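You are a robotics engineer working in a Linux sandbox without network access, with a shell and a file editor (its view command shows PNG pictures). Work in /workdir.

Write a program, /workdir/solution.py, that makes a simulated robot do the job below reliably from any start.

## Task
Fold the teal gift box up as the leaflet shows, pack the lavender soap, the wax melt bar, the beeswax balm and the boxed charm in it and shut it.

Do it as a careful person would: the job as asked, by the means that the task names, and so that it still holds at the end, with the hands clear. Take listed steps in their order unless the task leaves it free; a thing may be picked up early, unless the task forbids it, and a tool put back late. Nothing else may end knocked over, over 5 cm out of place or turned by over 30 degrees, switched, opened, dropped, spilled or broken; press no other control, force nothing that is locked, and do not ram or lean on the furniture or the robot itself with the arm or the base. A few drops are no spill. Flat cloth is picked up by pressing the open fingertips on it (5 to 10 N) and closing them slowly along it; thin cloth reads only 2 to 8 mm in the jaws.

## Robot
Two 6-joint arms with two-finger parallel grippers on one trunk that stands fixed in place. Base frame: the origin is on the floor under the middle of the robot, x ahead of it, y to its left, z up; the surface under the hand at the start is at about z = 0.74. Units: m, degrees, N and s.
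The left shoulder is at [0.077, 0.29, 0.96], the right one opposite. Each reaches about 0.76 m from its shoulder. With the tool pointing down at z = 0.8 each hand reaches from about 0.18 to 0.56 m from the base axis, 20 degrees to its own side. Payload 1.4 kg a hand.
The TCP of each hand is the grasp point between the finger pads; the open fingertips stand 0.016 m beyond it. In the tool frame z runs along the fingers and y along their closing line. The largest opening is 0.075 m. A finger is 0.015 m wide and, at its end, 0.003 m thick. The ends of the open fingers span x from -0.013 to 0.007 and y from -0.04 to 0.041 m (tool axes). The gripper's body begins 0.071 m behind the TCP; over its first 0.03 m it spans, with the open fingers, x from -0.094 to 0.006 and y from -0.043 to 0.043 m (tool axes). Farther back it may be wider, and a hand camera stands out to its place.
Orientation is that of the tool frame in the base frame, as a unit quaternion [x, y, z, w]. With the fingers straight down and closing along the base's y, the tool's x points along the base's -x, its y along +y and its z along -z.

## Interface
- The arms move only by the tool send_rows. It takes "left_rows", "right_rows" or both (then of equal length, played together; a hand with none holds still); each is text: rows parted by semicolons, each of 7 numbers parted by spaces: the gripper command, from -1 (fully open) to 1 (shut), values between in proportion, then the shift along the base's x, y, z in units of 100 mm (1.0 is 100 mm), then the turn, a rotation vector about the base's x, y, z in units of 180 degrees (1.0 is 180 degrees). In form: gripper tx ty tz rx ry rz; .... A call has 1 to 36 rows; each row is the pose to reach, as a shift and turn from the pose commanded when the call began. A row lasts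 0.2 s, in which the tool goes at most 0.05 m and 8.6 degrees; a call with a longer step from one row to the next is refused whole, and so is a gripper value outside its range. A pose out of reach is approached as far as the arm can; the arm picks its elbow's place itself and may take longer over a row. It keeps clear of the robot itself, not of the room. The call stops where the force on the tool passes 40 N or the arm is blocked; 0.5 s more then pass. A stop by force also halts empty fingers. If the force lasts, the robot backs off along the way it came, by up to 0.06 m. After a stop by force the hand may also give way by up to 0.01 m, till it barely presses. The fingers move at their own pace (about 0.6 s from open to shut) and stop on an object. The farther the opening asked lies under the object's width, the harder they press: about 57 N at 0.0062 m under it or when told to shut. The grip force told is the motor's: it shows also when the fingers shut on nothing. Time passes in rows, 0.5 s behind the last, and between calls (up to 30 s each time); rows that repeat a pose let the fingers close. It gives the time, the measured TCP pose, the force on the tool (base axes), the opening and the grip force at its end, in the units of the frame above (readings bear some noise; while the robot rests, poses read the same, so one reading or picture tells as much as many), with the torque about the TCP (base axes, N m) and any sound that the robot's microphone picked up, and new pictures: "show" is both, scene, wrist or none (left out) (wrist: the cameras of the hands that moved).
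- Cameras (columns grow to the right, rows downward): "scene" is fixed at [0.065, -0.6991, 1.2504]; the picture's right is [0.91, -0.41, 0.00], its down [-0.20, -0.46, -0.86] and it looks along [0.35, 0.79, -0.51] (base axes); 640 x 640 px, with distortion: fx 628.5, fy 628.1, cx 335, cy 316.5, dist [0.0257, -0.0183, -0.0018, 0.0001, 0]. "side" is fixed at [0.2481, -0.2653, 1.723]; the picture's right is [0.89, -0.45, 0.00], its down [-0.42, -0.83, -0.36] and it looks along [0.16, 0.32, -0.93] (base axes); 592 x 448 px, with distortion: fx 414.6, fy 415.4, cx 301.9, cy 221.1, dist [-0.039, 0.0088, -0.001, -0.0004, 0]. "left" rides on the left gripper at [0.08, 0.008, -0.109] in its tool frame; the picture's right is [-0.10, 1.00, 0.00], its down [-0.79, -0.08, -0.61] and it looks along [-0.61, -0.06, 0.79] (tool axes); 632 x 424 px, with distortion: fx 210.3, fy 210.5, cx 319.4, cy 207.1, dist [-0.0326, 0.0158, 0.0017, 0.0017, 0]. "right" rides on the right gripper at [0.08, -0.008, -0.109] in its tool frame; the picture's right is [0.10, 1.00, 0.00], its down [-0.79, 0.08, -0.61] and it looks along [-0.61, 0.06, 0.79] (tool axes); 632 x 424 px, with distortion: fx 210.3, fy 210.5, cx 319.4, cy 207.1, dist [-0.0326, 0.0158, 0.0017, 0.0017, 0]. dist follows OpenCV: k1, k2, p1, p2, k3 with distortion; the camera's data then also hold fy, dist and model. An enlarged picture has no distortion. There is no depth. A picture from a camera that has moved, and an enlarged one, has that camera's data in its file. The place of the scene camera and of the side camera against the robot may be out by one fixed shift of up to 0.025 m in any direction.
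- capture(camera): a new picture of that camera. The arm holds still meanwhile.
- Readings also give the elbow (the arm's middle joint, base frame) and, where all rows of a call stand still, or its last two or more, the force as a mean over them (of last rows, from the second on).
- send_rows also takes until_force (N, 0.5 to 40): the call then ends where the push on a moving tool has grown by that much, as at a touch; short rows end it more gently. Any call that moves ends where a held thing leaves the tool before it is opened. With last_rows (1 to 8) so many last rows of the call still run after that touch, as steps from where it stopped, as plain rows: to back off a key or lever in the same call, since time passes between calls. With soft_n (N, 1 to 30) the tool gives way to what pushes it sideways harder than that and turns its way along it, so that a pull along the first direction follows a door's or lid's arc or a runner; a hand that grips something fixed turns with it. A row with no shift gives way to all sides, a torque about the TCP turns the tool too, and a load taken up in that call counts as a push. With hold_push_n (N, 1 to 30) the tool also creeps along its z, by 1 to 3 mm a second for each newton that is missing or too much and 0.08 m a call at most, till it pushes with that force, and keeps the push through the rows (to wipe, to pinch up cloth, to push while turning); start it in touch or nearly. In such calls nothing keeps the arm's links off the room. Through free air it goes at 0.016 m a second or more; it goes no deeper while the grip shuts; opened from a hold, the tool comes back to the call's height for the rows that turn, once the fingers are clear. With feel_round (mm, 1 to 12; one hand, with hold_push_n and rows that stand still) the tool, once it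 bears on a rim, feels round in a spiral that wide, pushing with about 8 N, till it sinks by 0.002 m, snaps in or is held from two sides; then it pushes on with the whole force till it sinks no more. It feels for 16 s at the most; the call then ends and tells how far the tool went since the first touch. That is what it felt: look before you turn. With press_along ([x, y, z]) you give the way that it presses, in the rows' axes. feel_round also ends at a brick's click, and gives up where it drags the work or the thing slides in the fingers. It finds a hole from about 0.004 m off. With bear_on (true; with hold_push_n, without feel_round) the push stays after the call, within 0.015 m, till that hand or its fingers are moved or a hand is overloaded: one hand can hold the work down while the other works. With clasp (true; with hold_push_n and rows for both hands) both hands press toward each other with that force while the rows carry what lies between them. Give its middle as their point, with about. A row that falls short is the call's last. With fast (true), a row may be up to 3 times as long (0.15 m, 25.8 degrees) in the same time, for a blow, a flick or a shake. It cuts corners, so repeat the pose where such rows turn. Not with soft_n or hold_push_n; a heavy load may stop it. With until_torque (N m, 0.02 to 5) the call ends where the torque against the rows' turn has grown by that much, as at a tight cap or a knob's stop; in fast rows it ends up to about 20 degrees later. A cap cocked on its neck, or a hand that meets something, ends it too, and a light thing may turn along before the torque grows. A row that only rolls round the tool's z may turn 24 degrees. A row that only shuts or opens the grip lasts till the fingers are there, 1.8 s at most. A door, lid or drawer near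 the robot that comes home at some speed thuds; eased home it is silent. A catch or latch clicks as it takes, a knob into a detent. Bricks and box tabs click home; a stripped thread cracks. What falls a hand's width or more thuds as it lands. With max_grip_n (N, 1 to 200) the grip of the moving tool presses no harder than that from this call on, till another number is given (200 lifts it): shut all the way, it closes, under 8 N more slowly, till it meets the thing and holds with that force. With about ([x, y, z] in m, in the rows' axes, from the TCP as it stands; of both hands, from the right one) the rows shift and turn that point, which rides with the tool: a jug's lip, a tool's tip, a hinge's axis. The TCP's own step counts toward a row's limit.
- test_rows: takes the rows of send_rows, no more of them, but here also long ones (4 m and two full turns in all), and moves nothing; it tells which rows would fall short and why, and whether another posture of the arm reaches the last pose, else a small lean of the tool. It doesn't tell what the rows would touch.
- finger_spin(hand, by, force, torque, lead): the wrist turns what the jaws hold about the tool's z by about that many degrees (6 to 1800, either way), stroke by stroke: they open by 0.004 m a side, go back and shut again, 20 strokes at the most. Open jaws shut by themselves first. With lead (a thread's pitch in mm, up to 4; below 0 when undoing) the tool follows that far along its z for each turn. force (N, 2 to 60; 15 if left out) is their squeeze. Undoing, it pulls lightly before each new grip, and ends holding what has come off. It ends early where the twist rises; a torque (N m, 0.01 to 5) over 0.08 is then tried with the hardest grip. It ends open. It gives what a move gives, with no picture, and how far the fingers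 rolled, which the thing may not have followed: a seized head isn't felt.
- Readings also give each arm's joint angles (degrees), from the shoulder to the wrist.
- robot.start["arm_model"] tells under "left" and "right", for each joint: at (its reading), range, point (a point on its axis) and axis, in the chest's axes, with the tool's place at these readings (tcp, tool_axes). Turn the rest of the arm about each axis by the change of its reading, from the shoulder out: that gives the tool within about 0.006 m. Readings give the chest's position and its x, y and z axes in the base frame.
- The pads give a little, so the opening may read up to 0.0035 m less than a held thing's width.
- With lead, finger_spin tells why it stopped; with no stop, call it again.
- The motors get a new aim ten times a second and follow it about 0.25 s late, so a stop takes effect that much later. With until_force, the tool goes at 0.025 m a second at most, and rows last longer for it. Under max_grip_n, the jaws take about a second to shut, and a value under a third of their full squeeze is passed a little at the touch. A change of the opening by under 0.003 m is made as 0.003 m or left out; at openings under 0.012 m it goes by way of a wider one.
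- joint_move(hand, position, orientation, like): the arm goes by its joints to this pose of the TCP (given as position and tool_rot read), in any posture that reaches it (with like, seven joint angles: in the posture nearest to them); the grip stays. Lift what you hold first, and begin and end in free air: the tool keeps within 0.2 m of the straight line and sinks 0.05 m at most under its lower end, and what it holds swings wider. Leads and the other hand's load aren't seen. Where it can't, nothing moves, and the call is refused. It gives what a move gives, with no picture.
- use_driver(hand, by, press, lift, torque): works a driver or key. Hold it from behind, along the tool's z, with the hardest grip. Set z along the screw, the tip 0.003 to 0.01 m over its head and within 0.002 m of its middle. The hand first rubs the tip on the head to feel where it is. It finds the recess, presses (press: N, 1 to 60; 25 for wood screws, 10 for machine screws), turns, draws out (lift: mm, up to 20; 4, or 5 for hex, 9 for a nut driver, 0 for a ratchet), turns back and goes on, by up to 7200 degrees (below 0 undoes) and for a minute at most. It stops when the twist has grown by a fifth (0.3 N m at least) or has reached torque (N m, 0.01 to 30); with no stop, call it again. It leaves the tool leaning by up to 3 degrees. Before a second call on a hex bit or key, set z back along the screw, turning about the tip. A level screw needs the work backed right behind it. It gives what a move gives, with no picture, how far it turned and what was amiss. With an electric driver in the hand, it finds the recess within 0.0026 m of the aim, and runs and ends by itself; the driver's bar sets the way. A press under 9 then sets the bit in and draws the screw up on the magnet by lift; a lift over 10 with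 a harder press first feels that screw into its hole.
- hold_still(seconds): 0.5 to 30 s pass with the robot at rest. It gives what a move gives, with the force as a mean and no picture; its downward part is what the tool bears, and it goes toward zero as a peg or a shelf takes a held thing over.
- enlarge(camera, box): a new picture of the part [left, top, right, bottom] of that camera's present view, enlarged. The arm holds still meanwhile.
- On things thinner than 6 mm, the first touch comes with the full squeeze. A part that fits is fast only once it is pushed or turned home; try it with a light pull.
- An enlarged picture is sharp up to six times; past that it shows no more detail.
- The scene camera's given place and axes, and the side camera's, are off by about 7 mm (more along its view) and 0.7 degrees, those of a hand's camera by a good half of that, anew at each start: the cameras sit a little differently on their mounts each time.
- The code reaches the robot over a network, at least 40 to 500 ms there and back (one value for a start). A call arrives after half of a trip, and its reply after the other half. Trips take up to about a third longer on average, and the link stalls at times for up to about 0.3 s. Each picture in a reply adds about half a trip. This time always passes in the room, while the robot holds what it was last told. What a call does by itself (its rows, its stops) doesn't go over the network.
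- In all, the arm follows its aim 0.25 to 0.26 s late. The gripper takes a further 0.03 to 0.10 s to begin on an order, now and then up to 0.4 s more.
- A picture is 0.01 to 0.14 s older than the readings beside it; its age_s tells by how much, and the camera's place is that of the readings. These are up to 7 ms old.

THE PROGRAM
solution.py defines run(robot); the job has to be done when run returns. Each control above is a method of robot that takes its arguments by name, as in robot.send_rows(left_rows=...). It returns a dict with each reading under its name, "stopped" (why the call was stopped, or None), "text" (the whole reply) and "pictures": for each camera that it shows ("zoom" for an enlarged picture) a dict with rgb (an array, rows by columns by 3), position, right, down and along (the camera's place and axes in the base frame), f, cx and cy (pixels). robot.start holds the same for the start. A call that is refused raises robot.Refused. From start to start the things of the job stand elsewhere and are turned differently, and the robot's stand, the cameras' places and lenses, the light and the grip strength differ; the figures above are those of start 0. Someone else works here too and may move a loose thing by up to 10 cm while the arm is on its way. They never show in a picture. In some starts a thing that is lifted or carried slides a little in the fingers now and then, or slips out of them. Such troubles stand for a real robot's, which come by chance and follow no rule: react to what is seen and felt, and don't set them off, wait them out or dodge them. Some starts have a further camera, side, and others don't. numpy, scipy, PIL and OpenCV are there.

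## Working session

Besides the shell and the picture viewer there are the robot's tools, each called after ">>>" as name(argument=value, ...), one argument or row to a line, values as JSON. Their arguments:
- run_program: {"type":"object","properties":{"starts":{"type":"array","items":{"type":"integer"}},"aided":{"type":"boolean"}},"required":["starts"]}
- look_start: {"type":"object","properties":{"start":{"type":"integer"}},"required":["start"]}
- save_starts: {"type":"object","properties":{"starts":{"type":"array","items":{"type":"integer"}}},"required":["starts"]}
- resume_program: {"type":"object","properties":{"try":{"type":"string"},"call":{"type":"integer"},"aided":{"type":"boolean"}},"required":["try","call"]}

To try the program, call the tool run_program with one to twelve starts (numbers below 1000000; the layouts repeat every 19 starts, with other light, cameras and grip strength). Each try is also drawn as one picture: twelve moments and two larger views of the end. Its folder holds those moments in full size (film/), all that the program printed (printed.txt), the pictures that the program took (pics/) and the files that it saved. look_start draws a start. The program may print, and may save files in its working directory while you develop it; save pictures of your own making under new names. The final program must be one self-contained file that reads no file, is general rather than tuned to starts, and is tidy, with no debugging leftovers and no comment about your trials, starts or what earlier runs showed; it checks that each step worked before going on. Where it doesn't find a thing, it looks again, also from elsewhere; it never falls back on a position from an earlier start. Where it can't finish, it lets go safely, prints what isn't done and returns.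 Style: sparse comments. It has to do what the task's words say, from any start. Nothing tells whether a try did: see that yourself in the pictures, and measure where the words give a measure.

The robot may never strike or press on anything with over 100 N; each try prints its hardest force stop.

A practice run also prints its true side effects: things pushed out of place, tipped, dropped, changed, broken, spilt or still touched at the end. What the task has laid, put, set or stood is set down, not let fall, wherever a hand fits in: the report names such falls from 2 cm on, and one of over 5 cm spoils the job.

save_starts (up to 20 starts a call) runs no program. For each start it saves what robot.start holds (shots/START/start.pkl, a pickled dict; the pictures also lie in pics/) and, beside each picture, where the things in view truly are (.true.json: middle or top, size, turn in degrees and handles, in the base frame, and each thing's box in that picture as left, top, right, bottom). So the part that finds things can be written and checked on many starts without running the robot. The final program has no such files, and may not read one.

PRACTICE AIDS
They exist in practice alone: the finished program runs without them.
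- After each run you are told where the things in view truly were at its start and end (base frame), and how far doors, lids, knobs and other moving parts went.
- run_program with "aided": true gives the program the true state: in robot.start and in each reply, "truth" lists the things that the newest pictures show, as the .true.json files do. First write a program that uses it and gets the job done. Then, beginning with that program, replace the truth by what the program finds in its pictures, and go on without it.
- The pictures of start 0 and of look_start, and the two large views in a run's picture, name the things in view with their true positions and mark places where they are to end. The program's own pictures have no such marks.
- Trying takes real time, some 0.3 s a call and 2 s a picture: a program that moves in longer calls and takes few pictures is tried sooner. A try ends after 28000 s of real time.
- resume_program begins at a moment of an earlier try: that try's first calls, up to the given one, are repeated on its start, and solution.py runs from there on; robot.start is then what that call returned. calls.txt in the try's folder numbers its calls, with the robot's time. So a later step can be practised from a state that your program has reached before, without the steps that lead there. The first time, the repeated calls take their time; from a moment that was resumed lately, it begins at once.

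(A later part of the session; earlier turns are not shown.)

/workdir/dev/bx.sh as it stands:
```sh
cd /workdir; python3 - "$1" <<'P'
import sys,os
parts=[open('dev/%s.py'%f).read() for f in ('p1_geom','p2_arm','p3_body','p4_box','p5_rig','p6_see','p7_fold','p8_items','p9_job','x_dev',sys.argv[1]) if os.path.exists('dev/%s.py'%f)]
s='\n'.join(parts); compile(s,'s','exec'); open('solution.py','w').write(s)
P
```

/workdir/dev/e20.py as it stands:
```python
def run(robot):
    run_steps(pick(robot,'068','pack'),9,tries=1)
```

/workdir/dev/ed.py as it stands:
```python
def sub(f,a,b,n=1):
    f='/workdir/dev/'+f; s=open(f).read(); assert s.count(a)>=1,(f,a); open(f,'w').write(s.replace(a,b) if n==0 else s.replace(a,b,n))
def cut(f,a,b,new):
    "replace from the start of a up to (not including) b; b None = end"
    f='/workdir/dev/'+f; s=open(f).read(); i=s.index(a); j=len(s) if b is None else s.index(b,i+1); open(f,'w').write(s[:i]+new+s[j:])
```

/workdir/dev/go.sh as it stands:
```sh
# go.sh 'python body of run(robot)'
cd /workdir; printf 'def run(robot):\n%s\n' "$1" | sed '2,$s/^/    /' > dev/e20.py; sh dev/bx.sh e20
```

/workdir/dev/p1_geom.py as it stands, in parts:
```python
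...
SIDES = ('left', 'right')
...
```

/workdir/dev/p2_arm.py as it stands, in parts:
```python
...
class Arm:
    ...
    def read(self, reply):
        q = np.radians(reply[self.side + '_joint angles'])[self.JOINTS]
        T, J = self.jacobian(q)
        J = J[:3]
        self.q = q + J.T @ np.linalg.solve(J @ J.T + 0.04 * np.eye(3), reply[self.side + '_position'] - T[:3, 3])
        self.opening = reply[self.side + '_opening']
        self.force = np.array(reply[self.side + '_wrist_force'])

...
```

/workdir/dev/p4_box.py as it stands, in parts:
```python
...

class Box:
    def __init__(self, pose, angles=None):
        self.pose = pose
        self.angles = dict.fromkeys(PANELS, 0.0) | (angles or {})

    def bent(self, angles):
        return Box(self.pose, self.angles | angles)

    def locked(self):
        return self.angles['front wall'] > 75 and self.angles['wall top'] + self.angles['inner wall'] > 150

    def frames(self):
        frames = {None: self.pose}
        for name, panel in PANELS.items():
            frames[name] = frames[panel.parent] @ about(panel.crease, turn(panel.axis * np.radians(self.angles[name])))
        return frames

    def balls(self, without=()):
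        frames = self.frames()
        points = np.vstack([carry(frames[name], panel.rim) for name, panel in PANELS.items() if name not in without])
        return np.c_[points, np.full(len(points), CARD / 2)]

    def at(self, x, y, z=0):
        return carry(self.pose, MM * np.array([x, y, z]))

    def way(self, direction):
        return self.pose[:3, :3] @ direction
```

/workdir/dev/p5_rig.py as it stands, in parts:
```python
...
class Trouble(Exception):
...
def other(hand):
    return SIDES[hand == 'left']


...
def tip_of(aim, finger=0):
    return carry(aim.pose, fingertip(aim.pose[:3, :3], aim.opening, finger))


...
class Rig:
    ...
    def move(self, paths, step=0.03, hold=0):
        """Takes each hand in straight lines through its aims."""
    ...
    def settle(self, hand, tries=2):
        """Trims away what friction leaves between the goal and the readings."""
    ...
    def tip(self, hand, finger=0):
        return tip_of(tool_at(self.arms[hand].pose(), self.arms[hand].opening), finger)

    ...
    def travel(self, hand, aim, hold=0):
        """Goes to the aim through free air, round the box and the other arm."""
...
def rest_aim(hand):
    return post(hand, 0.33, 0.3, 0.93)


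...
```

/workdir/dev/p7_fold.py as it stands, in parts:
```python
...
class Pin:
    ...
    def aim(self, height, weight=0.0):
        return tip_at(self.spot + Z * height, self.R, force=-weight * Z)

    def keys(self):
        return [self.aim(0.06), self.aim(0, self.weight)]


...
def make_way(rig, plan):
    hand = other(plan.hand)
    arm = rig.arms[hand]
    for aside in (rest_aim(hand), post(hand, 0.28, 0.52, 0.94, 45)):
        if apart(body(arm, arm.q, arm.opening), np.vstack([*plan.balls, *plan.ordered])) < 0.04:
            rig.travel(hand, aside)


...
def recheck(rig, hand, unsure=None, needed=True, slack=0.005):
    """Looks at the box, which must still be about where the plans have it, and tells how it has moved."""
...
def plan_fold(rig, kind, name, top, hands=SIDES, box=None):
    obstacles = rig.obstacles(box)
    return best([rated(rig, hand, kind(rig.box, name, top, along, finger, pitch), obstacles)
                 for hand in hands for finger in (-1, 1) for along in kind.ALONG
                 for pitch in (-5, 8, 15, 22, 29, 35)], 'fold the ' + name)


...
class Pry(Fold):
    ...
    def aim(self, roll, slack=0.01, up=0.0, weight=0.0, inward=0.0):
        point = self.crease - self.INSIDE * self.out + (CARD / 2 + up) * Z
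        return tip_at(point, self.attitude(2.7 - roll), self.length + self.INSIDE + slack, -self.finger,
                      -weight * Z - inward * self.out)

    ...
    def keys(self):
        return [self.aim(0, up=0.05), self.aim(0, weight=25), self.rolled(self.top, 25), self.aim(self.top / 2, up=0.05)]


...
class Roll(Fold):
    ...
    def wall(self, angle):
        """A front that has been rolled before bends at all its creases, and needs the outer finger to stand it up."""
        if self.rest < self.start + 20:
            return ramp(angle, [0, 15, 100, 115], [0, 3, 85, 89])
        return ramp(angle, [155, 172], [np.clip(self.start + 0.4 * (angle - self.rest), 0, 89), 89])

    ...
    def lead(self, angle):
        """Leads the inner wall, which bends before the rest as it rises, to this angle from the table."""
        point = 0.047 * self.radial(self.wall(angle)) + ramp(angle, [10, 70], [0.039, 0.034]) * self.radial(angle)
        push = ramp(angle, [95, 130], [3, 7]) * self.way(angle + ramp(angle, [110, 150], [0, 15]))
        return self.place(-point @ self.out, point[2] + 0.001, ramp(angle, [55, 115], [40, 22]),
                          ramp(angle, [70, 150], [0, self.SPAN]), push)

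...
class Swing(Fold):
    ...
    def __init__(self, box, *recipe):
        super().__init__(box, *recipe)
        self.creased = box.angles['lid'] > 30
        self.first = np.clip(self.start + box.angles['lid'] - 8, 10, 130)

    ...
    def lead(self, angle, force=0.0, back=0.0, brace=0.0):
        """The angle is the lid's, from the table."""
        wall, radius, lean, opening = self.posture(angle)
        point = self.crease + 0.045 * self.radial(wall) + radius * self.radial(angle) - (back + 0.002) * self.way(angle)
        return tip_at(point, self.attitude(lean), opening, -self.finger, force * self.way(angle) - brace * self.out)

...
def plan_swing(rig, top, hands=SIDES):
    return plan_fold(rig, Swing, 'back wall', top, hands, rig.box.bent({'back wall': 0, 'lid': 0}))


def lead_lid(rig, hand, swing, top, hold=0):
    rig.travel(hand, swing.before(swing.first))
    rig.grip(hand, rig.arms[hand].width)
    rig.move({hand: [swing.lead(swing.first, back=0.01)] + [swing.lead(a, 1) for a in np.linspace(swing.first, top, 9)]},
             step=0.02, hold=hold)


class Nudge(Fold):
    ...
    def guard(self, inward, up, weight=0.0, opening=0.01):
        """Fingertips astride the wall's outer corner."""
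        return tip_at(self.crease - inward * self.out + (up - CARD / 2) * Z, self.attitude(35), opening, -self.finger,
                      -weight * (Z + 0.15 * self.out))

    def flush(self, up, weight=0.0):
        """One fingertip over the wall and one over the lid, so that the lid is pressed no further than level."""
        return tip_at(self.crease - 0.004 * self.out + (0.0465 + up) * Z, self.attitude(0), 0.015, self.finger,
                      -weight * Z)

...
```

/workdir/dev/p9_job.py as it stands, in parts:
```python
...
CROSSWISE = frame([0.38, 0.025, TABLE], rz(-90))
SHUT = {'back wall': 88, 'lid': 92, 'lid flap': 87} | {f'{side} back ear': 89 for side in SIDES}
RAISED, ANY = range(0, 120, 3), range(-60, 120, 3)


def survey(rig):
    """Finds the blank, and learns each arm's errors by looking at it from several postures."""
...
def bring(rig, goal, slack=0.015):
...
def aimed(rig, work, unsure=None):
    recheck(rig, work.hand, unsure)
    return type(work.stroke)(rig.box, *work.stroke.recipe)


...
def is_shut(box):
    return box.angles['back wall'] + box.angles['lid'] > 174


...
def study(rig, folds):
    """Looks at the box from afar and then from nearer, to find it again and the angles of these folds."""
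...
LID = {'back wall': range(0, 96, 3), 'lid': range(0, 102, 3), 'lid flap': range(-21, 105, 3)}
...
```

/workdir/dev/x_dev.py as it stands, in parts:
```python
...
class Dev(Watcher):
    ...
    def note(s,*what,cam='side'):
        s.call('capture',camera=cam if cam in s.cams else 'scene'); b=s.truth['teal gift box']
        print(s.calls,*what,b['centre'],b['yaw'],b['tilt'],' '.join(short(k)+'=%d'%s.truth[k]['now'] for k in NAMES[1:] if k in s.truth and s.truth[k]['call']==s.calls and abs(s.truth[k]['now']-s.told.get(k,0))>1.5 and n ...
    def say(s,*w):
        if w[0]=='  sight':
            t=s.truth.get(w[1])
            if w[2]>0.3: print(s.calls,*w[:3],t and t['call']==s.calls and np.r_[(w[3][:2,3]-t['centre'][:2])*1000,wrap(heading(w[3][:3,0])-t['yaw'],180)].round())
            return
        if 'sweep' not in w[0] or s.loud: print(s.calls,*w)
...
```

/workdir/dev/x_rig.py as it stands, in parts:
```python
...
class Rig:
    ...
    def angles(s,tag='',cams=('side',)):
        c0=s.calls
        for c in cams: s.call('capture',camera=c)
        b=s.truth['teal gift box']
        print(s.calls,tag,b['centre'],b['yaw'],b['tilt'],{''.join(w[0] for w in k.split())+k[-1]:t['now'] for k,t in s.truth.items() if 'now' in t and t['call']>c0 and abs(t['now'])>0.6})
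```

```bash
cd /workdir; grep -h studied runs/068_start{19,20,21,22,24,29,35,37}/out.txt | grep bwl | cut -c1-80; sed -n '/^def tuck_flap/,$p' dev/p7_fold.py; sed -n '/^def is_shut/,/^def let_go/p' dev/p9_job.py
```

```text
566 studied 6 bwl=87/87 ld=89/93 lfp=102/87
572 studied 6 bwl=88/87 ld=89/93 lfp=96/87
626 studied 6 bwl=88/87 ld=89/93 lfp=96/87
632 studied 6 bwl=88/87 ld=89/93 lfp=96/87
700 studied 6 bwl=87/87 ld=89/93 lfp=96/87
624 studied 6 bwl=88/87 ld=89/93 lfp=96/87
684 studied 6 bwl=87/87 ld=89/93 lfp=96/87
579 studied 6 bwl=87/87 ld=89/93 lfp=96/87
def tuck_flap(rig, front, nudge, back, swing):
    """The hands press toward each other until the span between them shows the flap bent past the wall."""
    span = (tip_of(nudge.aim(nudge.top)) - swing.crease) @ nudge.out + 0.002
    for bend, force in ((55, 0), (70, 1.5), (85, 3), (100, 4.5)):
        rig.move({front: [nudge.aim(bend, force=force)], back: [swing.lead(swing.AJAR, 2, brace=force)]}, step=0.008)
    for _ in range(6):
        rig.move({front: [nudge.aim(nudge.top, force=force)], back: [swing.lead(swing.AJAR, 2, brace=force)]},
                 step=0.005, hold=2)
        short = (rig.tip(front) - rig.tip(back, swing.finger)) @ nudge.out - span
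        rig.say('  nudged', force, short * 1000)
        if abs(short) > 0.025:
            raise Trouble('the flap is not between the hands')
        if short < 0.0005:
            break
        force += min(2, 250 * short + 0.3)
    for weight in (3.5, 5, 6.5, 8, 10):
        rig.move({front: [nudge.aim(nudge.top, 167, force)], back: [swing.lead(168, weight, brace=force)]},
                 step=0.005, hold=2)
        high = (rig.tip(back, -swing.finger) - tip_of(swing.lead(168), -swing.finger))[2]
        rig.say('  lowered', weight, high * 1000)
        if high < 0.0005:
            break
    if high > 0.003:
        raise Trouble('the lid does not go down')
    rig.note('tucked')
    rig.move({front: [nudge.aim(100, 167), nudge.aim(90, 165, back=0.02)],
              back: [swing.lead(169, weight - 1, brace=1)] * 2}, step=0.005)
def is_shut(box):
    return box.angles['back wall'] + box.angles['lid'] > 174


def shut_lid(rig):
    if is_shut(rig.box):
        return
    bring(rig, CROSSWISE, 0.028)
    work = plan_fold(rig, Nudge, 'front wall', 108)
    front, back = work.hand, other(work.hand)
    rig.travel(back, rest_aim(back))
    rig.travel(front, work.stroke.guard(0, 0.08), hold=2)
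    nudge = aimed(rig, work)
    rig.move({front: [nudge.guard(0.003, 0.056)]}, step=0.015)
    rig.settle(front)
    rig.move({front: [nudge.guard(0.004, 0.048), nudge.guard(0.005, 0.048, 9)]}, step=0.005, hold=2)
    swing = plan_swing(rig, 180, [back]).stroke
    rig.say('shut', front, work.score, nudge.recipe, swing.recipe)
    lead_lid(rig, back, swing, 115)
    rig.box = rig.box.bent({'back wall': 50, 'lid': 30})
    rig.move({back: [swing.lead(angle, 1.5) for angle in (125, 135, 140, 143, 146)]}, step=0.012)
    rig.note('upright')
    rig.move({front: [nudge.guard(*place, opening=0.016) for place in ((0.005, 0.05), (0, 0.058), (-0.035, 0.06))]},
             step=0.015)
    rig.move({front: [nudge.keys()[0]]}, step=0.015)
    rig.move({back: [swing.lead(angle, 2) for angle in (151, 156, swing.AJAR)]}, step=0.008, hold=2)
    rig.box = rig.box.bent(SHUT | {'back wall': 89, 'lid': 71, 'lid flap': rig.box.angles['lid flap']})
    recheck(rig, front, {'lid': range(58, 84, 2)}, needed=False)
    rig.note('ajar')
    tuck_flap(rig, front, nudge, back, swing)
    rig.box = rig.box.bent(SHUT | {'lid': 82, 'lid flap': 92})
    rig.move({front: [nudge.keys()[0]]}, hold=2)
    recheck(rig, front, {'lid': range(66, 92, 2), 'lid flap': range(56, 100, 4)}, needed=False)
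    rig.box = rig.box.bent(SHUT)
    rig.move({front: [nudge.guard(-0.02, 0.1), nudge.flush(0.05)]}, step=0.02)
    rig.settle(front)
    rig.note('over')
    rig.move({front: [nudge.flush(0), nudge.flush(0, 9)], back: [swing.lead(178, brace=1.5)] * 2}, step=0.006, hold=8)
    rig.note('flush')
    rig.move({front: [nudge.flush(0), nudge.flush(0.06)], back: [swing.lead(178), swing.lead(178, back=0.06)]}, step=0.015)
    rig.move({hand: [rest_aim(hand)] for hand in SIDES}, hold=20)
    study(rig, LID)
    if not is_shut(rig.box):
        raise Trouble('the lid has sprung open')


def let_go(rig):
```

```bash
cd /workdir; cat > /tmp/e.py <<'E'
exec(open('/workdir/dev/ed.py').read())
cut('p7_fold.py',"def tuck_flap(",None,'''def lid_angle(rig, hand, expected, flap):
    """The lid's angle from the table, as this hand sees it."""
    rig.box = rig.box.bent(SHUT | {'lid': expected - SHUT['back wall'], 'lid flap': flap})
    recheck(rig, hand, {'lid': range(58, 90, 2), 'lid flap': range(int(flap) - 16, int(flap) + 17, 4)}, needed=False)
    return rig.box.slope()


def tuck_flap(rig, front, nudge, back, swing):
    """The hands press toward each other until the span between them shows the flap bent past the wall."""
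    trim = np.clip(swing.AJAR - lid_angle(rig, front, swing.AJAR, rig.box.angles['lid flap']), 0, 7)
    span = (tip_of(nudge.aim(nudge.top)) - swing.crease) @ nudge.out + 0.002
    for bend, force in ((55, 0), (70, 1.5), (85, 3), (100, 4.5)):
        rig.move({front: [nudge.aim(bend, force=force)], back: [swing.lead(swing.AJAR + trim, 2, brace=force)]}, step=0.008)
    for _ in range(6):
        rig.move({front: [nudge.aim(nudge.top, force=force)], back: [swing.lead(swing.AJAR + trim, 2, brace=force)]},
                 step=0.005, hold=2)
        short = (rig.tip(front) - rig.tip(back, swing.finger)) @ nudge.out - span
        rig.say('  nudged', force, short * 1000)
        if abs(short) > 0.025:
            raise Trouble('the flap is not between the hands')
        if short < 0.0005:
            break
        force += min(2, 250 * short + 0.3)
    # The front finger must not get far ahead of the lid, or the flap's edge jams on it.
    seen = swing.AJAR
    for weight in (3, 3.5, 5, 6.5, 8, 10):
        goal = min(seen + 4.5, 168)
        rig.move({front: [nudge.aim(nudge.top, min(goal, 167), force)], back: [swing.lead(goal + trim, weight, brace=force)]},
                 step=0.005, hold=2)
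        seen = lid_angle(rig, front, goal, 106)
        rig.say('  lowered', weight, round(seen, 1))
        if seen > 166.5:
            break
    else:
        raise Trouble('the lid does not go down')
    rig.note('tucked')
    rig.move({front: [nudge.aim(100, 167), nudge.aim(90, 165, back=0.02)],
              back: [swing.lead(168 + trim, 2.5, brace=1)] * 2}, step=0.005)
''')
cut('p9_job.py',"def is_shut(box)","def let_go",'''def lower_lid(rig, work):
    """One hand holds the box by its front while the other brings the lid over; together they tuck the flap in."""
    front, back = work.hand, other(work.hand)
    rig.travel(back, rest_aim(back))
    rig.travel(front, work.stroke.guard(0, 0.08), hold=2)
    nudge = aimed(rig, work)
    rig.move({front: [nudge.guard(0.003, 0.056)]}, step=0.015)
    rig.settle(front)
    rig.move({front: [nudge.guard(0.004, 0.048), nudge.guard(0.005, 0.048, 9)]}, step=0.005, hold=2)
    swing = plan_swing(rig, 180, [back]).stroke
    rig.say('shut', front, work.score, nudge.recipe, swing.recipe)
    lead_lid(rig, back, swing, 115)
    rig.box = rig.box.bent({'back wall': 50, 'lid': 30})
    rig.move({back: [swing.lead(angle, 1.5) for angle in (125, 135, 140, 143, 146)]}, step=0.012)
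    rig.move({front: [nudge.guard(*place, opening=0.016) for place in ((0.005, 0.05), (0, 0.058), (-0.035, 0.06))]},
             step=0.015)
    rig.move({front: [nudge.keys()[0]]}, step=0.015)
    rig.move({back: [swing.lead(angle, 2) for angle in (151, 156, swing.AJAR)]}, step=0.008, hold=2)
    tuck_flap(rig, front, nudge, back, swing)
    rig.box = rig.box.bent(SHUT)
    rig.move({front: [nudge.guard(-0.02, 0.1), nudge.flush(0.05)]}, step=0.02)
    rig.settle(front)
    rig.move({front: [nudge.flush(0), nudge.flush(0, 9)], back: [swing.lead(178, brace=1.5)] * 2}, step=0.006, hold=8)
    rig.move({front: [nudge.flush(0), nudge.flush(0.06)], back: [swing.lead(178), swing.lead(178, back=0.06)]}, step=0.015)


def press_lid(rig, work):
    """For a lid whose flap is already in."""
    make_way(rig, work)
    rig.travel(work.hand, work.stroke.flush(0.05), hold=2)
    rig.settle(work.hand)
    rig.move({work.hand: [work.stroke.flush(0), work.stroke.flush(0, 9)]}, step=0.006, hold=8)
    rig.move({work.hand: [work.stroke.flush(0), work.stroke.flush(0.06)]}, step=0.015)


def shut_lid(rig):
    if rig.box.slope() < 165:
        bring(rig, CROSSWISE, 0.028)
        lower_lid(rig, plan_fold(rig, Nudge, 'front wall', 108))
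    else:
        press_lid(rig, plan_fold(rig, Nudge, 'front wall', 108))
    for hand in SIDES:
        rig.travel(hand, rest_aim(hand), hold=10)
    study(rig, LID)
    if rig.box.slope() < 173.5:
        raise Trouble('the lid has sprung open')


''')
sub('p9_job.py',"SHUT = {'back wall': 88, 'lid': 92, 'lid flap': 87} | {f'{side} back ear': 89 for side in SIDES}\n","")
sub('p4_box.py',"\n\n\nclass Box:","\nSHUT = {'back wall': 88, 'lid': 92, 'lid flap': 87} | {f'{side} back ear': 89 for side in SIDES}\n\n\nclass Box:")
sub('p4_box.py',"    def frames(self):",'''    def slope(self):
        """The lid's angle from the table."""
        return self.angles['back wall'] + self.angles['lid']

    def frames(self):''')
sub('p7_fold.py',"np.clip(self.start + box.angles['lid'] - 8, 10, 130)","np.clip(box.slope() - 8, 10, 130)")
sub('p7_fold.py','''    """The lid's angle from the table, as this hand sees it."""\n''','')
E
python3 /tmp/e.py; sh dev/go.sh "run_steps(pick(robot,'068','pack'),9,tries=2)"
```

```text
(no output)
```

>>> resume_program(
  try="068_start31",
  call=635,
  aided=true,
)

```text
start 31: the program ran to its end; ended at 1514 s after 48 calls; force stops 0; side effects: none; picture: runs/074_start31/film.png
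truly, at the start (base frame, m): teal gift box middle [0.451, 0.06, 0.741], turned 68.0 degrees; lavender soap middle [0.318, 0.307, 0.749], turned 5.0 degrees; teal gift box inside top [0.449, 0.061, 0.743], turned 68.0 degrees; wax melt bar middle [0.65, 0.221, 0.748], turned 50.0 degrees; beeswax balm middle [0.53, -0.179, 0.749], turned 113.0 degrees; boxed charm middle [0.385, -0.249, 0.748], turned -9.0 degrees; teal gift box left back ear middle [0.317, -0.009, 0.741], turned to 0.0 degrees (shut 90.0, open 0.0); teal gift box left side middle [0.408, -0.046, 0.741], turned to 0.0 degrees (shut 90.0, open 0.0); teal gift box lid middle [0.271, 0.132, 0.741], turned to -0.0 degrees (shut 90.0, open 0.0); teal gift box back wall middle [0.359, 0.097, 0.741], turned to -0.0 degrees (shut 90.0, open 0.0); teal gift box right lid wing middle [0.307, 0.23, 0.741], turned to 0.0 degrees (shut 90.0, open 0.0); teal gift box left lid wing middle [0.23, 0.037, 0.741], turned to 0.0 degrees (shut 90.0, open 0.0); teal gift box lid flap middle [0.188, 0.166, 0.741], turned to -0.0 degrees (shut 90.0, open 0.0); teal gift box left front ear middle [0.503, -0.083, 0.741], turned to -0.0 degrees (shut 90.0, open 0.0); teal gift box right back ear middle [0.402, 0.203, 0.741], turned to 0.0 degrees (shut 90.0, open 0.0); teal gift box right side middle [0.493, 0.166, 0.741], turned to 0.0 degrees (shut 90.0, open 0.0)
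truly, at the end (base frame, m): teal gift box middle [0.384, 0.019, 0.741], turned 180.0 degrees; teal gift box wall top middle [0.384, 0.092, 0.787], turned to 81.8 degrees (shut 90.0, open 0.0); teal gift box front wall middle [0.384, 0.096, 0.764], turned to 89.4 degrees (shut 90.0, open 0.0); teal gift box inner wall middle [0.384, 0.088, 0.765], turned to 97.4 degrees (shut 90.0, open 0.0); teal gift box lid flap middle [0.384, 0.084, 0.769], turned to 86.7 degrees (shut 90.0, open 0.0); teal gift box right back ear middle [0.318, -0.054, 0.764], turned to 89.4 degrees (shut 90.0, open 0.0); teal gift box back wall middle [0.384, -0.059, 0.764], turned to 87.2 degrees (shut 90.0, open 0.0); teal gift box lid middle [0.384, 0.012, 0.787], turned to 92.6 degrees (shut 90.0, open 0.0); teal gift box right side middle [0.293, 0.019, 0.764], turned to 90.1 degrees (shut 90.0, open 0.0); teal gift box right lid wing middle [0.3, 0.015, 0.77], turned to 100.7 degrees (shut 90.0, open 0.0); teal gift box left side middle [0.476, 0.018, 0.764], turned to 90.2 degrees (shut 90.0, open 0.0)
truly, parts that move: teal gift box left back ear turns from 90 (shut) to 0 (open) degrees: 0 at the start, 0 to 90.1 on the way, 89.4 at the end; teal gift box left side turns from 90 (shut) to 0 (open) degrees: 0 at the start, 0 to 90.2 on the way, 90.2 at the end; teal gift box lid turns from 90 (shut) to 0 (open) degrees: -0 at the start, -0 to 92.6 on the way, 92.6 at the end; teal gift box back wall turns from 90 (shut) to 0 (open) degrees: -0 at the start, -0 to 90.6 on the way, 87.2 at the end; teal gift box right lid wing turns from 90 (shut) to 0 (open) degrees: 0 at the start, 0 to 101.3 on the way, 100.7 at the end; teal gift box left lid wing turns from 90 (shut) to 0 (open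) degrees: 0 at the start, 0 to 100.5 on the way, 99.9 at the end; teal gift box lid flap turns from 90 (shut) to 0 (open) degrees: -0 at the start, -0 to 109.8 on the way, 86.7 at the end; teal gift box left front ear turns from 90 (shut) to 0 (open) degrees: -0 at the start, -0 to -0 on the way, -0 at the end
```

```bash
cd /workdir; d=$(ls -d runs/*_start31 | tail -1); echo $d; cat $d/out.txt | cut -c1-150 | head -14; tail -3 $d/out.txt | cut -c1-170
```

```text
runs/074_start31
638  look l 246/272 [1 2 0] 
642 shut left 1.0 ('front wall', 108, 0, 1, 8) ('back wall', 180, 0, -1, 8)
650  look l 193/207 [ 0  3 -1] ld=70/68 lfp=56/59
655   nudged 4.5 -3.5923025044150014
657  look l 163/172 [-1  3 -1] ld=80/81 lfp=106/108
657   lowered 3 165.7
659  look l 162/171 [-2  3 -1] ld=83/83 lfp=106/110
659   lowered 3.5 168.6
660 tucked [0.384, 0.018, 0.741] 180.0 0 fwl=89 wtp=81 iwl=97 bwl=86 ld=83 lfp=109 lber=89 rfer=89 rber=89 rlwg=100
675  look l 405/423 [ 1  2 -1] bwl=87/87 ld=92/93 lfp=87/87
675  look l 404/413 [ 2  1 -1] bwl=91/87 ld=87/93 lfp=87/87
675  look r 457/471 [ 2  2 -1] bwl=92/87 ld=86/93 lfp=87/87
675  look r 318/320 [ 2  2 -1] bwl=92/87 ld=87/93 lfp=87/87 lber=83/89 rber=83/89
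677  look l 339/381 [ 1  2 -1] bwl=85/87 ld=93/93 lfp=87/87 lber=82/89 rber=83/89
681 studied 6 bwl=88/87 ld=89/93 lfp=87/87
checkpoint shut_lid call 681 t 1479.8
683 end [0.384, 0.019, 0.741] 180.0 0 fwl=89 wtp=81 iwl=97 bwl=87 ld=92 lfp=86 lse=90 rse=90 rber=89 rlwg=100
```

```bash
cd /workdir; sh dev/go.sh "g=rejoin(robot,'068_start31/pack.pkl',678); g.box=g.box.bent(SHUT); g.quiet=True; study(g,LID); g.quiet=False; run_steps(g,9,tries=3)"
```

```text
(no output)
```

>>> resume_program(
  try="068_start31",
  call=678,
  aided=true,
)

```text
start 31: the program ran to its end; ended at 1784 s after 121 calls; force stops 0; side effects: none; picture: runs/075_start31/film.png
truly, at the start (base frame, m): teal gift box middle [0.451, 0.06, 0.741], turned 68.0 degrees; lavender soap middle [0.318, 0.307, 0.749], turned 5.0 degrees; teal gift box inside top [0.449, 0.061, 0.743], turned 68.0 degrees; wax melt bar middle [0.65, 0.221, 0.748], turned 50.0 degrees; beeswax balm middle [0.53, -0.179, 0.749], turned 113.0 degrees; boxed charm middle [0.385, -0.249, 0.748], turned -9.0 degrees; teal gift box left back ear middle [0.317, -0.009, 0.741], turned to 0.0 degrees (shut 90.0, open 0.0); teal gift box left side middle [0.408, -0.046, 0.741], turned to 0.0 degrees (shut 90.0, open 0.0); teal gift box lid middle [0.271, 0.132, 0.741], turned to -0.0 degrees (shut 90.0, open 0.0); teal gift box back wall middle [0.359, 0.097, 0.741], turned to -0.0 degrees (shut 90.0, open 0.0); teal gift box right lid wing middle [0.307, 0.23, 0.741], turned to 0.0 degrees (shut 90.0, open 0.0); teal gift box left lid wing middle [0.23, 0.037, 0.741], turned to 0.0 degrees (shut 90.0, open 0.0); teal gift box lid flap middle [0.188, 0.166, 0.741], turned to -0.0 degrees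 (shut 90.0, open 0.0); teal gift box left front ear middle [0.503, -0.083, 0.741], turned to -0.0 degrees (shut 90.0, open 0.0); teal gift box right back ear middle [0.402, 0.203, 0.741], turned to 0.0 degrees (shut 90.0, open 0.0); teal gift box right side middle [0.493, 0.166, 0.741], turned to 0.0 degrees (shut 90.0, open 0.0)
truly, at the end (base frame, m): teal gift box middle [0.383, 0.049, 0.741], turned -177.0 degrees; teal gift box wall top middle [0.38, 0.122, 0.787], turned to 82.2 degrees (shut 90.0, open 0.0); teal gift box front wall middle [0.38, 0.125, 0.764], turned to 89.4 degrees (shut 90.0, open 0.0); teal gift box inner wall middle [0.38, 0.118, 0.765], turned to 96.8 degrees (shut 90.0, open 0.0); teal gift box lid flap middle [0.38, 0.114, 0.769], turned to 86.9 degrees (shut 90.0, open 0.0); teal gift box lid middle [0.384, 0.042, 0.787], turned to 92.6 degrees (shut 90.0, open 0.0); teal gift box right lid wing middle [0.3, 0.041, 0.77], turned to 100.5 degrees (shut 90.0, open 0.0); teal gift box right side middle [0.292, 0.045, 0.764], turned to 90.1 degrees (shut 90.0, open 0.0); teal gift box right back ear middle [0.321, -0.028, 0.764], turned to 89.4 degrees (shut 90.0, open 0.0); teal gift box back wall middle [0.387, -0.029, 0.764], turned to 87.2 degrees (shut 90.0, open 0.0); teal gift box left side middle [0.475, 0.053, 0.764], turned to 90.1 degrees (shut 90.0, open 0.0)
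truly, parts that move: teal gift box left back ear turns from 90 (shut) to 0 (open) degrees: 0 at the start, 0 to 90 on the way, 89.4 at the end; teal gift box left side turns from 90 (shut) to 0 (open) degrees: 0 at the start, 0 to 90.2 on the way, 90.1 at the end; teal gift box lid turns from 90 (shut) to 0 (open) degrees: -0 at the start, -0 to 92.6 on the way, 92.6 at the end; teal gift box back wall turns from 90 (shut) to 0 (open) degrees: -0 at the start, -0 to 90.5 on the way, 87.2 at the end; teal gift box right lid wing turns from 90 (shut) to 0 (open) degrees: 0 at the start, 0 to 100.7 on the way, 100.5 at the end; teal gift box left lid wing turns from 90 (shut) to 0 (open) degrees: 0 at the start, 0 to 99.9 on the way, 99.7 at the end; teal gift box lid flap turns from 90 (shut) to 0 (open) degrees: -0 at the start, -0 to 129 on the way, 86.9 at the end; teal gift box left front ear turns from 90 (shut) to 0 (open) degrees: -0 at the start, -0 to -0 on the way, -0 at the end
693 studied 5 bwl=49/50 ld=51/52 lfp=29/26
```

```bash
cd /workdir; d=$(ls -d runs/*_start31 | tail -1); echo $d; grep -v "look.*bwl=.*ld=.*lfp" $d/out.txt | grep -vE "look . [0-9/]+ +$" | cut -c1-130 | head -40
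```

```text
runs/075_start31
696  look l 225/248 [ 0  2 -1] 
700 shut left 1.0 ('front wall', 108, 0, 1, 8) ('back wall', 180, 0, -1, 8)
708  look l 194/212 [-1  4 -1] ld=72/75 lfp=44/26
713   nudged 4.5 1.6741633839449932
714   nudged 5.218540845986248 -0.5851379948650925
716  look l 157/174 [-5  2 -1] ld=69/68 lfp=106/114
716   lowered 3 156.9
718  look l 158/177 [-6  2 -1] ld=68/66 lfp=106/118
718   lowered 3.5 156.0
720  look l 154/180 [-7  2  0] ld=68/65 lfp=106/121
720   lowered 5 156.0
722  look l 82/92 [-7  2  0] ld=66/65 lfp=106/122
722   lowered 6.5 153.4
724  look l 153/184 [-6  2 -1] ld=66/64 lfp=106/129
724   lowered 8 154.0
726  look l 156/184 [-7  2 -1] ld=66/64 lfp=106/129
726   lowered 10 154.0
Mishap: the lid does not go down
727 mishap [0.385, 0.043, 0.741] -179.0 0 fwl=89 wtp=82 iwl=96 bwl=90 ld=63 lfp=129 lber=89 rfer=89 rber=90 rlwg=100
751 studied 6 bwl=52/52 ld=54/54 lfp=75/76
754  look l 220/248 [ 1  2 -1] 
758 shut left 1.0 ('front wall', 108, 0, 1, 8) ('back wall', 180, 0, -1, 8)
766  look l 189/202 [0 5 0] ld=73/76 lfp=71/76
771   nudged 4.5 -4.859804069989732
773  look l 163/172 [-2  3 -1] ld=79/81 lfp=106/118
773   lowered 3 165.7
775  look l 160/170 [-3  4 -1] ld=80/82 lfp=106/117
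775   lowered 3.5 166.9
776 tucked [0.383, 0.048, 0.741] -177.0 0 bwl=86 ld=82 lfp=117 llwg=99
797 studied 6 bwl=88/87 ld=89/93 lfp=102/87
checkpoint shut_lid call 797 t 1750.0
799 end [0.383, 0.049, 0.741] -177.0 0 fwl=89 wtp=82 iwl=96 bwl=87 ld=92 lfp=86 lse=90 rse=90 rber=89 rlwg=100
```

```bash
cd /workdir/dev; wc -l p*.py x_dev.py; cat bx.sh; cat e16.py; cat o.sh; ls /workdir | head -50
```

```text
    83 p1_geom.py
   119 p2_arm.py
    32 p3_body.py
    92 p4_box.py
   227 p5_rig.py
   349 p6_see.py
   618 p7_fold.py
   278 p8_items.py
   396 p9_job.py
    82 x_dev.py
  2276 total
cd /workdir; python3 - "$1" <<'P'
import sys,os
parts=[open('dev/%s.py'%f).read() for f in ('p1_geom','p2_arm','p3_body','p4_box','p5_rig','p6_see','p7_fold','p8_items','p9_job','x_dev',sys.argv[1]) if os.path.exists('dev/%s.py'%f)]
s='\n'.join(parts); compile(s,'s','exec'); open('solution.py','w').write(s)
P
def run(robot): run_steps(Dev(robot))
# summary of a batch: o.sh 066
cd /workdir/runs; for d in $1_start*; do echo "== $d: $(grep -c . $d/out.txt) lines; $(grep checkpoint $d/out.txt | tail -1)"; grep -E -B${2:-0} "^Mishap|GAVE|Error|^! " $d/out.txt | grep -v "heard" | cut -c1-${3:-130}; grep " end " $d/out.txt | cut -c1-200; done
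dev
pics
runs
shots
solution.py
start0
```

```bash
cd /workdir/dev; sh bx.sh e16; cat p1_geom.py p2_arm.py p3_body.py p4_box.py
```

```text
import copy
import heapq
import itertools
from collections import namedtuple
from contextlib import suppress

import cv2
import numpy as np
from scipy.optimize import least_squares
from scipy.spatial.transform import Rotation

SIDES = ('left', 'right')
SIGN = {'left': 1, 'right': -1}
TABLE = 0.74
CARD = 0.0028
MM = 0.001


def turn(vector):
    return cv2.Rodrigues(np.asarray(vector, float))[0]


def turn_vector(R):
    return Rotation.from_matrix(R).as_rotvec()


def frame(p=(0, 0, 0), R=None):
    T = np.eye(4)
    T[:3, 3] = p
    if R is not None:
        T[:3, :3] = R
    return T


def rx(deg):
    return turn([np.radians(deg), 0, 0])


def ry(deg):
    return turn([0, np.radians(deg), 0])


def rz(deg):
    return turn([0, 0, np.radians(deg)])


def about(point, R):
    return frame(point - R @ point, R)


def carry(T, points):
    return np.asarray(points, float) @ T[:3, :3].T + T[:3, 3]


def invert(T):
    return frame(-T[:3, :3].T @ T[:3, 3], T[:3, :3].T)


def gap(A, B):
    """The shift and turn, in base axes, that lead from pose A to pose B."""
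    return np.r_[B[:3, 3] - A[:3, 3], turn_vector(B[:3, :3] @ A[:3, :3].T)]


def nudged(T, step):
    return frame(T[:3, 3] + step[:3], turn(step[3:]) @ T[:3, :3])


def squared(R):
    u, _, vt = np.linalg.svd(R)
    return u @ vt


def unit(v):
    v = np.asarray(v, float)
    return v / (np.linalg.norm(v, axis=-1, keepdims=True) + 1e-12)


def wrap(angle, period=360):
    return (angle + period / 2) % period - period / 2


DOWN = np.diag([-1.0, 1.0, -1.0])


def camera_pose(picture):
    return frame(picture['position'], squared(np.stack([picture['right'], picture['down'], picture['along']], 1)))


class Arm:
    """Kinematics of one arm. Its true pose differs from the readings by joint offsets and a shift."""
    FRICTION = np.radians([0.3, 1.15, 0.75, 0.6, 0.6, 0.6])
    STIFFNESS = np.array([80.0, 80.0, 80.0, 10.0, 10.0, 10.0])
    JOINTS = [0, 1, 3, 4, 5, 6]

    def __init__(self, side, start):
        model = start['arm_model'][side]
        chest = np.round(start['chest position'], 3)
        self.side = side
        self.at = np.radians(model['at'])[self.JOINTS]
        self.limits = np.radians(model['range'])[self.JOINTS]
        self.points = np.array(model['point'])[self.JOINTS] + chest
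        self.axes = unit(np.array(model['axis'])[self.JOINTS])
        self.home = frame(np.array(model['tcp']) + chest, squared(np.array(model['tool_axes']).T))
        self.offset, self.local, self.shift = np.zeros(6), np.zeros(6), np.zeros(3)
        self.read(start)
        self.width = self.opening
        self.slacken()
        self.told_mount = invert(self.fk(self.q)) @ camera_pose(start['pictures'][side])
        self.mount = self.told_mount.copy()

    def chain(self, q):
        R, t = np.eye(3), np.zeros(3)
        points, axes = np.empty((6, 3)), np.empty((6, 3))
        for j, (p, a) in enumerate(zip(self.points, self.axes)):
            points[j], axes[j] = R @ p + t, R @ a
            R = R @ turn(a * (q[j] - self.at[j]))
            t = points[j] - R @ p
        return frame(t, R) @ self.home, points, axes

    def fk(self, q):
        return self.chain(q)[0]

    def jacobian(self, q):
        T, points, axes = self.chain(q)
        return T, np.vstack([np.cross(axes, T[:3, 3] - points).T, axes.T])

    def ik(self, target, q):
        q = q.copy()
        for _ in range(40):
            T, J = self.jacobian(q)
            error = gap(T, target)
            if np.abs(error).max() < 2e-5:
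                return q
            step = np.linalg.solve(J.T @ J + 1e-5 * np.eye(6), J.T @ error)
            q += step * min(1.0, 0.4 / np.abs(step).max())
        return None

    def read(self, reply):
        q = np.radians(reply[self.side + '_joint angles'])[self.JOINTS]
        T, J = self.jacobian(q)
        J = J[:3]
        self.q = q + J.T @ np.linalg.solve(J @ J.T + 0.04 * np.eye(3), reply[self.side + '_position'] - T[:3, 3])
        self.opening = reply[self.side + '_opening']
        self.force = np.array(reply[self.side + '_wrist_force'])

    def read_camera(self, picture):
        q = self.ik(camera_pose(picture) @ invert(self.told_mount), self.q)
        self.q = self.q if q is None else q

    def pose(self, q=None):
        return frame(self.shift) @ self.fk((self.q if q is None else q) + self.offset + self.local)

    def solve(self, target, seed):
        """The joint readings at which the tool truly is at the target, or None."""
        slack = self.offset + self.local
        q = self.ik(frame(-self.shift) @ target, seed + slack)
        return q - slack if q is not None and self.margin(q - slack) > 0 else None

    def margin(self, q):
        """Degrees left to the joint limits, or to the stretch of the elbow at which the readings lose track."""
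        bend = q[2] - np.radians(14.5)
        longer = self.shift[:2] @ [np.cos(q[0]), -SIGN[self.side] * np.sin(q[0])] / 0.5186
        true_bend = 2 * np.arccos(np.clip(np.cos(bend / 2) + longer, -1, 1))
        elbow = min(min(bend, true_bend) - np.radians(12), 4 * (np.radians(15) - abs(bend - true_bend)))
        return np.degrees(min((q - self.limits[:, 0]).min(), (self.limits[:, 1] - q).min(), elbow)) - 2

    def seed(self, target):
        reach = heading(target[:3, 3] - self.points[0])
        roll = wrap(heading(-target[:3, 0]) - reach)
        return np.radians([-SIGN[self.side] * reach, 50, 70, 45, 90, SIGN[self.side] * np.clip(roll, -110, 110)])

    def slacken(self):
        self.goal, self.order, self.sent = self.q.copy(), self.q.copy(), self.fk(self.q)
        self.drag, self.push = np.zeros(6), np.zeros(3)
        self.adrift = False

    def aim(self):
        return Aim(self.pose(self.goal), self.width, self.push)

    def head_for(self, q, opening, force):
        """The joint order that brings the readings to q against friction and the force."""
        self.drag = np.clip(self.drag + (q - self.goal) / np.radians(0.15), -1, 1)
        self.goal, self.width, self.push = q, opening, force
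        return self.pushing(q, force) + self.drag * self.FRICTION, opening

    def pushing(self, q, force):
        """The order for this push; one that leads the tool by much more would count as a blocked arm."""
        J = self.jacobian(q)[1][:3]
        lead = J.T @ force / self.STIFFNESS
        return q + lead * 0.122 / max(0.122, np.linalg.norm(J @ lead))

    def give(self, way):
        """Metres that the tool yields for each newton along this way."""
        return ((way @ self.jacobian(self.q)[1][:3]) ** 2 / self.STIFFNESS).sum()

    def rows(self, steps):
        start, rows = self.sent, []
        for self.order, opening in steps:
            self.sent = self.fk(self.order)
            d = gap(start, self.sent)
            rows.append([np.clip(1 - 2 * opening / OPEN, -1, 1), *d[:3] * 10, *d[3:] / np.pi])
        return ';'.join(' '.join(f'{x:.5f}' for x in row) for row in rows)

# Balls (x, y, z, radius) that cover a hand and one of its fingers, in tool axes.
SHELL = MM * np.array([
    [-20, 24, -88, 24], [-20, -24, -88, 24], [-66, 24, -88, 24], [-66, -24, -88, 24], [-85, 0, -110, 18],
    [-44, 0, -120, 33], [-44, 0, -155, 33], [-44, 0, -190, 33], [87, 0, -118, 25], [50, 0, -125, 14],
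    [15, 0, -130, 14]])
FINGER = MM * np.array([
    [-2, 2, 9, 7], [-6, 4, -10, 12], [-12, 6, -34, 17], [-8, 9, -60, 16], [-40, 9, -56, 17], [-75, 9, -66, 16]])


def body(arm, q, opening, as_read=False):
    """Balls that cover the forearm and hand; the fingers' come last."""
    T, p, axes = arm.chain(q if as_read else q + arm.offset + arm.local)
    finger = FINGER + [0, opening / 2, 0, 0]
    hand = np.vstack([SHELL, finger, finger * [1, -1, 1, 1]])
    hand[:, :3] = carry(T, hand[:, :3])
    out = unit((p[4] - p[5]) @ axes[4] * axes[4])
    forearm = [[*(p[2] + (p[3] - p[2]) * s), 0.045] for s in (0, 0.25, 0.5, 0.75, 1)]
    balls = np.vstack([forearm, [*(p[4] + 0.022 * out), 0.04], [*(p[3] + 0.04 * out), 0.035], hand])
    return balls if as_read else balls + [*arm.shift, 0]


def apart(a, b):
    return (np.linalg.norm(a[:, None, :3] - b[None, :, :3], axis=2) - a[:, 3:] - b[:, 3]).min(initial=1.0)


def off_trunk(balls):
    return (np.hypot(np.maximum(balls[:, 0] - 0.17, 0), np.maximum(balls[:, 2] - 0.868, 0)) - balls[:, 3]).min()


def off_table(balls):
    return (balls[:, 2] - balls[:, 3]).min() - TABLE

X, Y, Z = np.eye(3)


def mirrored(outline):
    return [(x, -y) for x, y in outline[::-1]]


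def whole(half):
    return half + mirrored(half)


def blank_panels():
    """Name: parent, a point on the crease, outward direction, outline, holes; in mm, x toward the lid."""
    slot = [(-72.7, 32), (-72.7, 69), (-68, 69), (-68, 32)]
    panels = {
        'base': (None, (0, 0), X, whole([(76.5, 91.5), (-76.5, 91.5)]), slot, mirrored(slot)),
        'front wall': ('base', (-76.5, 0), -X, whole([(-76.5, 93.5), (-123, 93.5)])),
        'wall top': ('front wall', (-121.6, 0), -X, whole([(-121.6, 89.5), (-128.5, 89.5)])),
        'inner wall': ('wall top', (-128.5, 0), -X,
                       whole([(-128.5, 89), (-173, 86.7), (-173, 68), (-176, 66.5), (-176, 34.5), (-173, 33)])),
        'back wall': ('base', (76.5, 0), X, whole([(123.5, 92.5), (76.5, 92.5)])),
        'lid': ('back wall', (121.5, 0), X, whole([(268, 88.3), (121.5, 88.3)])),
        'lid flap': ('lid', (264.5, 0), X, whole([(305, 71), (264.5, 83.5)]))}
    paired = {
        'side': ('base', (0, 91.5), Y, [(74.5, 91.5), (74.5, 137.3), (-74.5, 137.3), (-74.5, 91.5)]),
        'front ear': ('side', (-73.2, 91.5), -X,
                      [(-73.2, 95.5), (-73.2, 135.5), (-112.5, 135.5), (-133, 125.5), (-133, 95.5)]),
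        'back ear': ('side', (73.2, 91.5), X, [(127, 95.5), (127, 125.5), (107, 135.5), (73.2, 135.5), (73.2, 95.5)]),
        'lid wing': ('lid', (195, 87), Y, [(260.5, 87), (247, 125), (171, 125), (155.5, 117), (143, 108.5),
                                           (135.5, 101), (131, 94), (130, 87)])}
    for side, sign in SIGN.items():
        for name, (parent, (x, y), out, outline) in paired.items():
            panels[f'{side} {name}'] = (f'{side} side' if parent == 'side' else parent, (x, y * sign),
                                        out * [1, sign, 1], outline if sign > 0 else mirrored(outline))
    return panels


class Panel:
    def __init__(self, parent, crease, out, *contours):
        self.parent, self.out, self.axis = parent, out, np.cross(out, Z)
        self.crease = np.r_[MM * np.array(crease), CARD / 2]
        self.contours = [np.c_[MM * np.array(contour), np.full(len(contour), CARD / 2)] for contour in contours]
        outline = self.contours[0]
        self.length = ((outline - self.crease) @ out).max()
        self.rim = np.vstack([np.linspace(a, b, 2 + int(np.linalg.norm(b - a) / 0.012))[1:]
                              for a, b in zip(outline, np.roll(outline, -1, 0))])
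        self.stencil = np.zeros((640, 1280), np.uint8)
        cv2.fillPoly(self.stencil, [np.int32(np.round(2 * np.array(contour) + [640, 320])) for contour in contours], 1)

    def covers(self, points):
        cells = np.clip(np.round(points[:, :2] * 2000 + [640, 320]), 0, [1279, 639]).astype(int)
        return self.stencil[cells[:, 1], cells[:, 0]] > 0


PANELS = {name: Panel(*spec) for name, spec in blank_panels().items()}
LOCKED = {'front wall': 89.5, 'wall top': 80, 'inner wall': 99} \
    | {f'{side} {name}': 90 for side in SIDES for name in ('side', 'front ear')}
SHUT = {'back wall': 88, 'lid': 92, 'lid flap': 87} | {f'{side} back ear': 89 for side in SIDES}


class Box:
    def __init__(self, pose, angles=None):
        self.pose = pose
        self.angles = dict.fromkeys(PANELS, 0.0) | (angles or {})

    def bent(self, angles):
        return Box(self.pose, self.angles | angles)

    def locked(self):
        return self.angles['front wall'] > 75 and self.angles['wall top'] + self.angles['inner wall'] > 150

    def slope(self):
        """The lid's angle from the table."""
        return self.angles['back wall'] + self.angles['lid']

    def frames(self):
        frames = {None: self.pose}
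        for name, panel in PANELS.items():
            frames[name] = frames[panel.parent] @ about(panel.crease, turn(panel.axis * np.radians(self.angles[name])))
        return frames

    def balls(self, without=()):
        frames = self.frames()
        points = np.vstack([carry(frames[name], panel.rim) for name, panel in PANELS.items() if name not in without])
        return np.c_[points, np.full(len(points), CARD / 2)]

    def at(self, x, y, z=0):
        return carry(self.pose, MM * np.array([x, y, z]))

    def way(self, direction):
        return self.pose[:3, :3] @ direction
```

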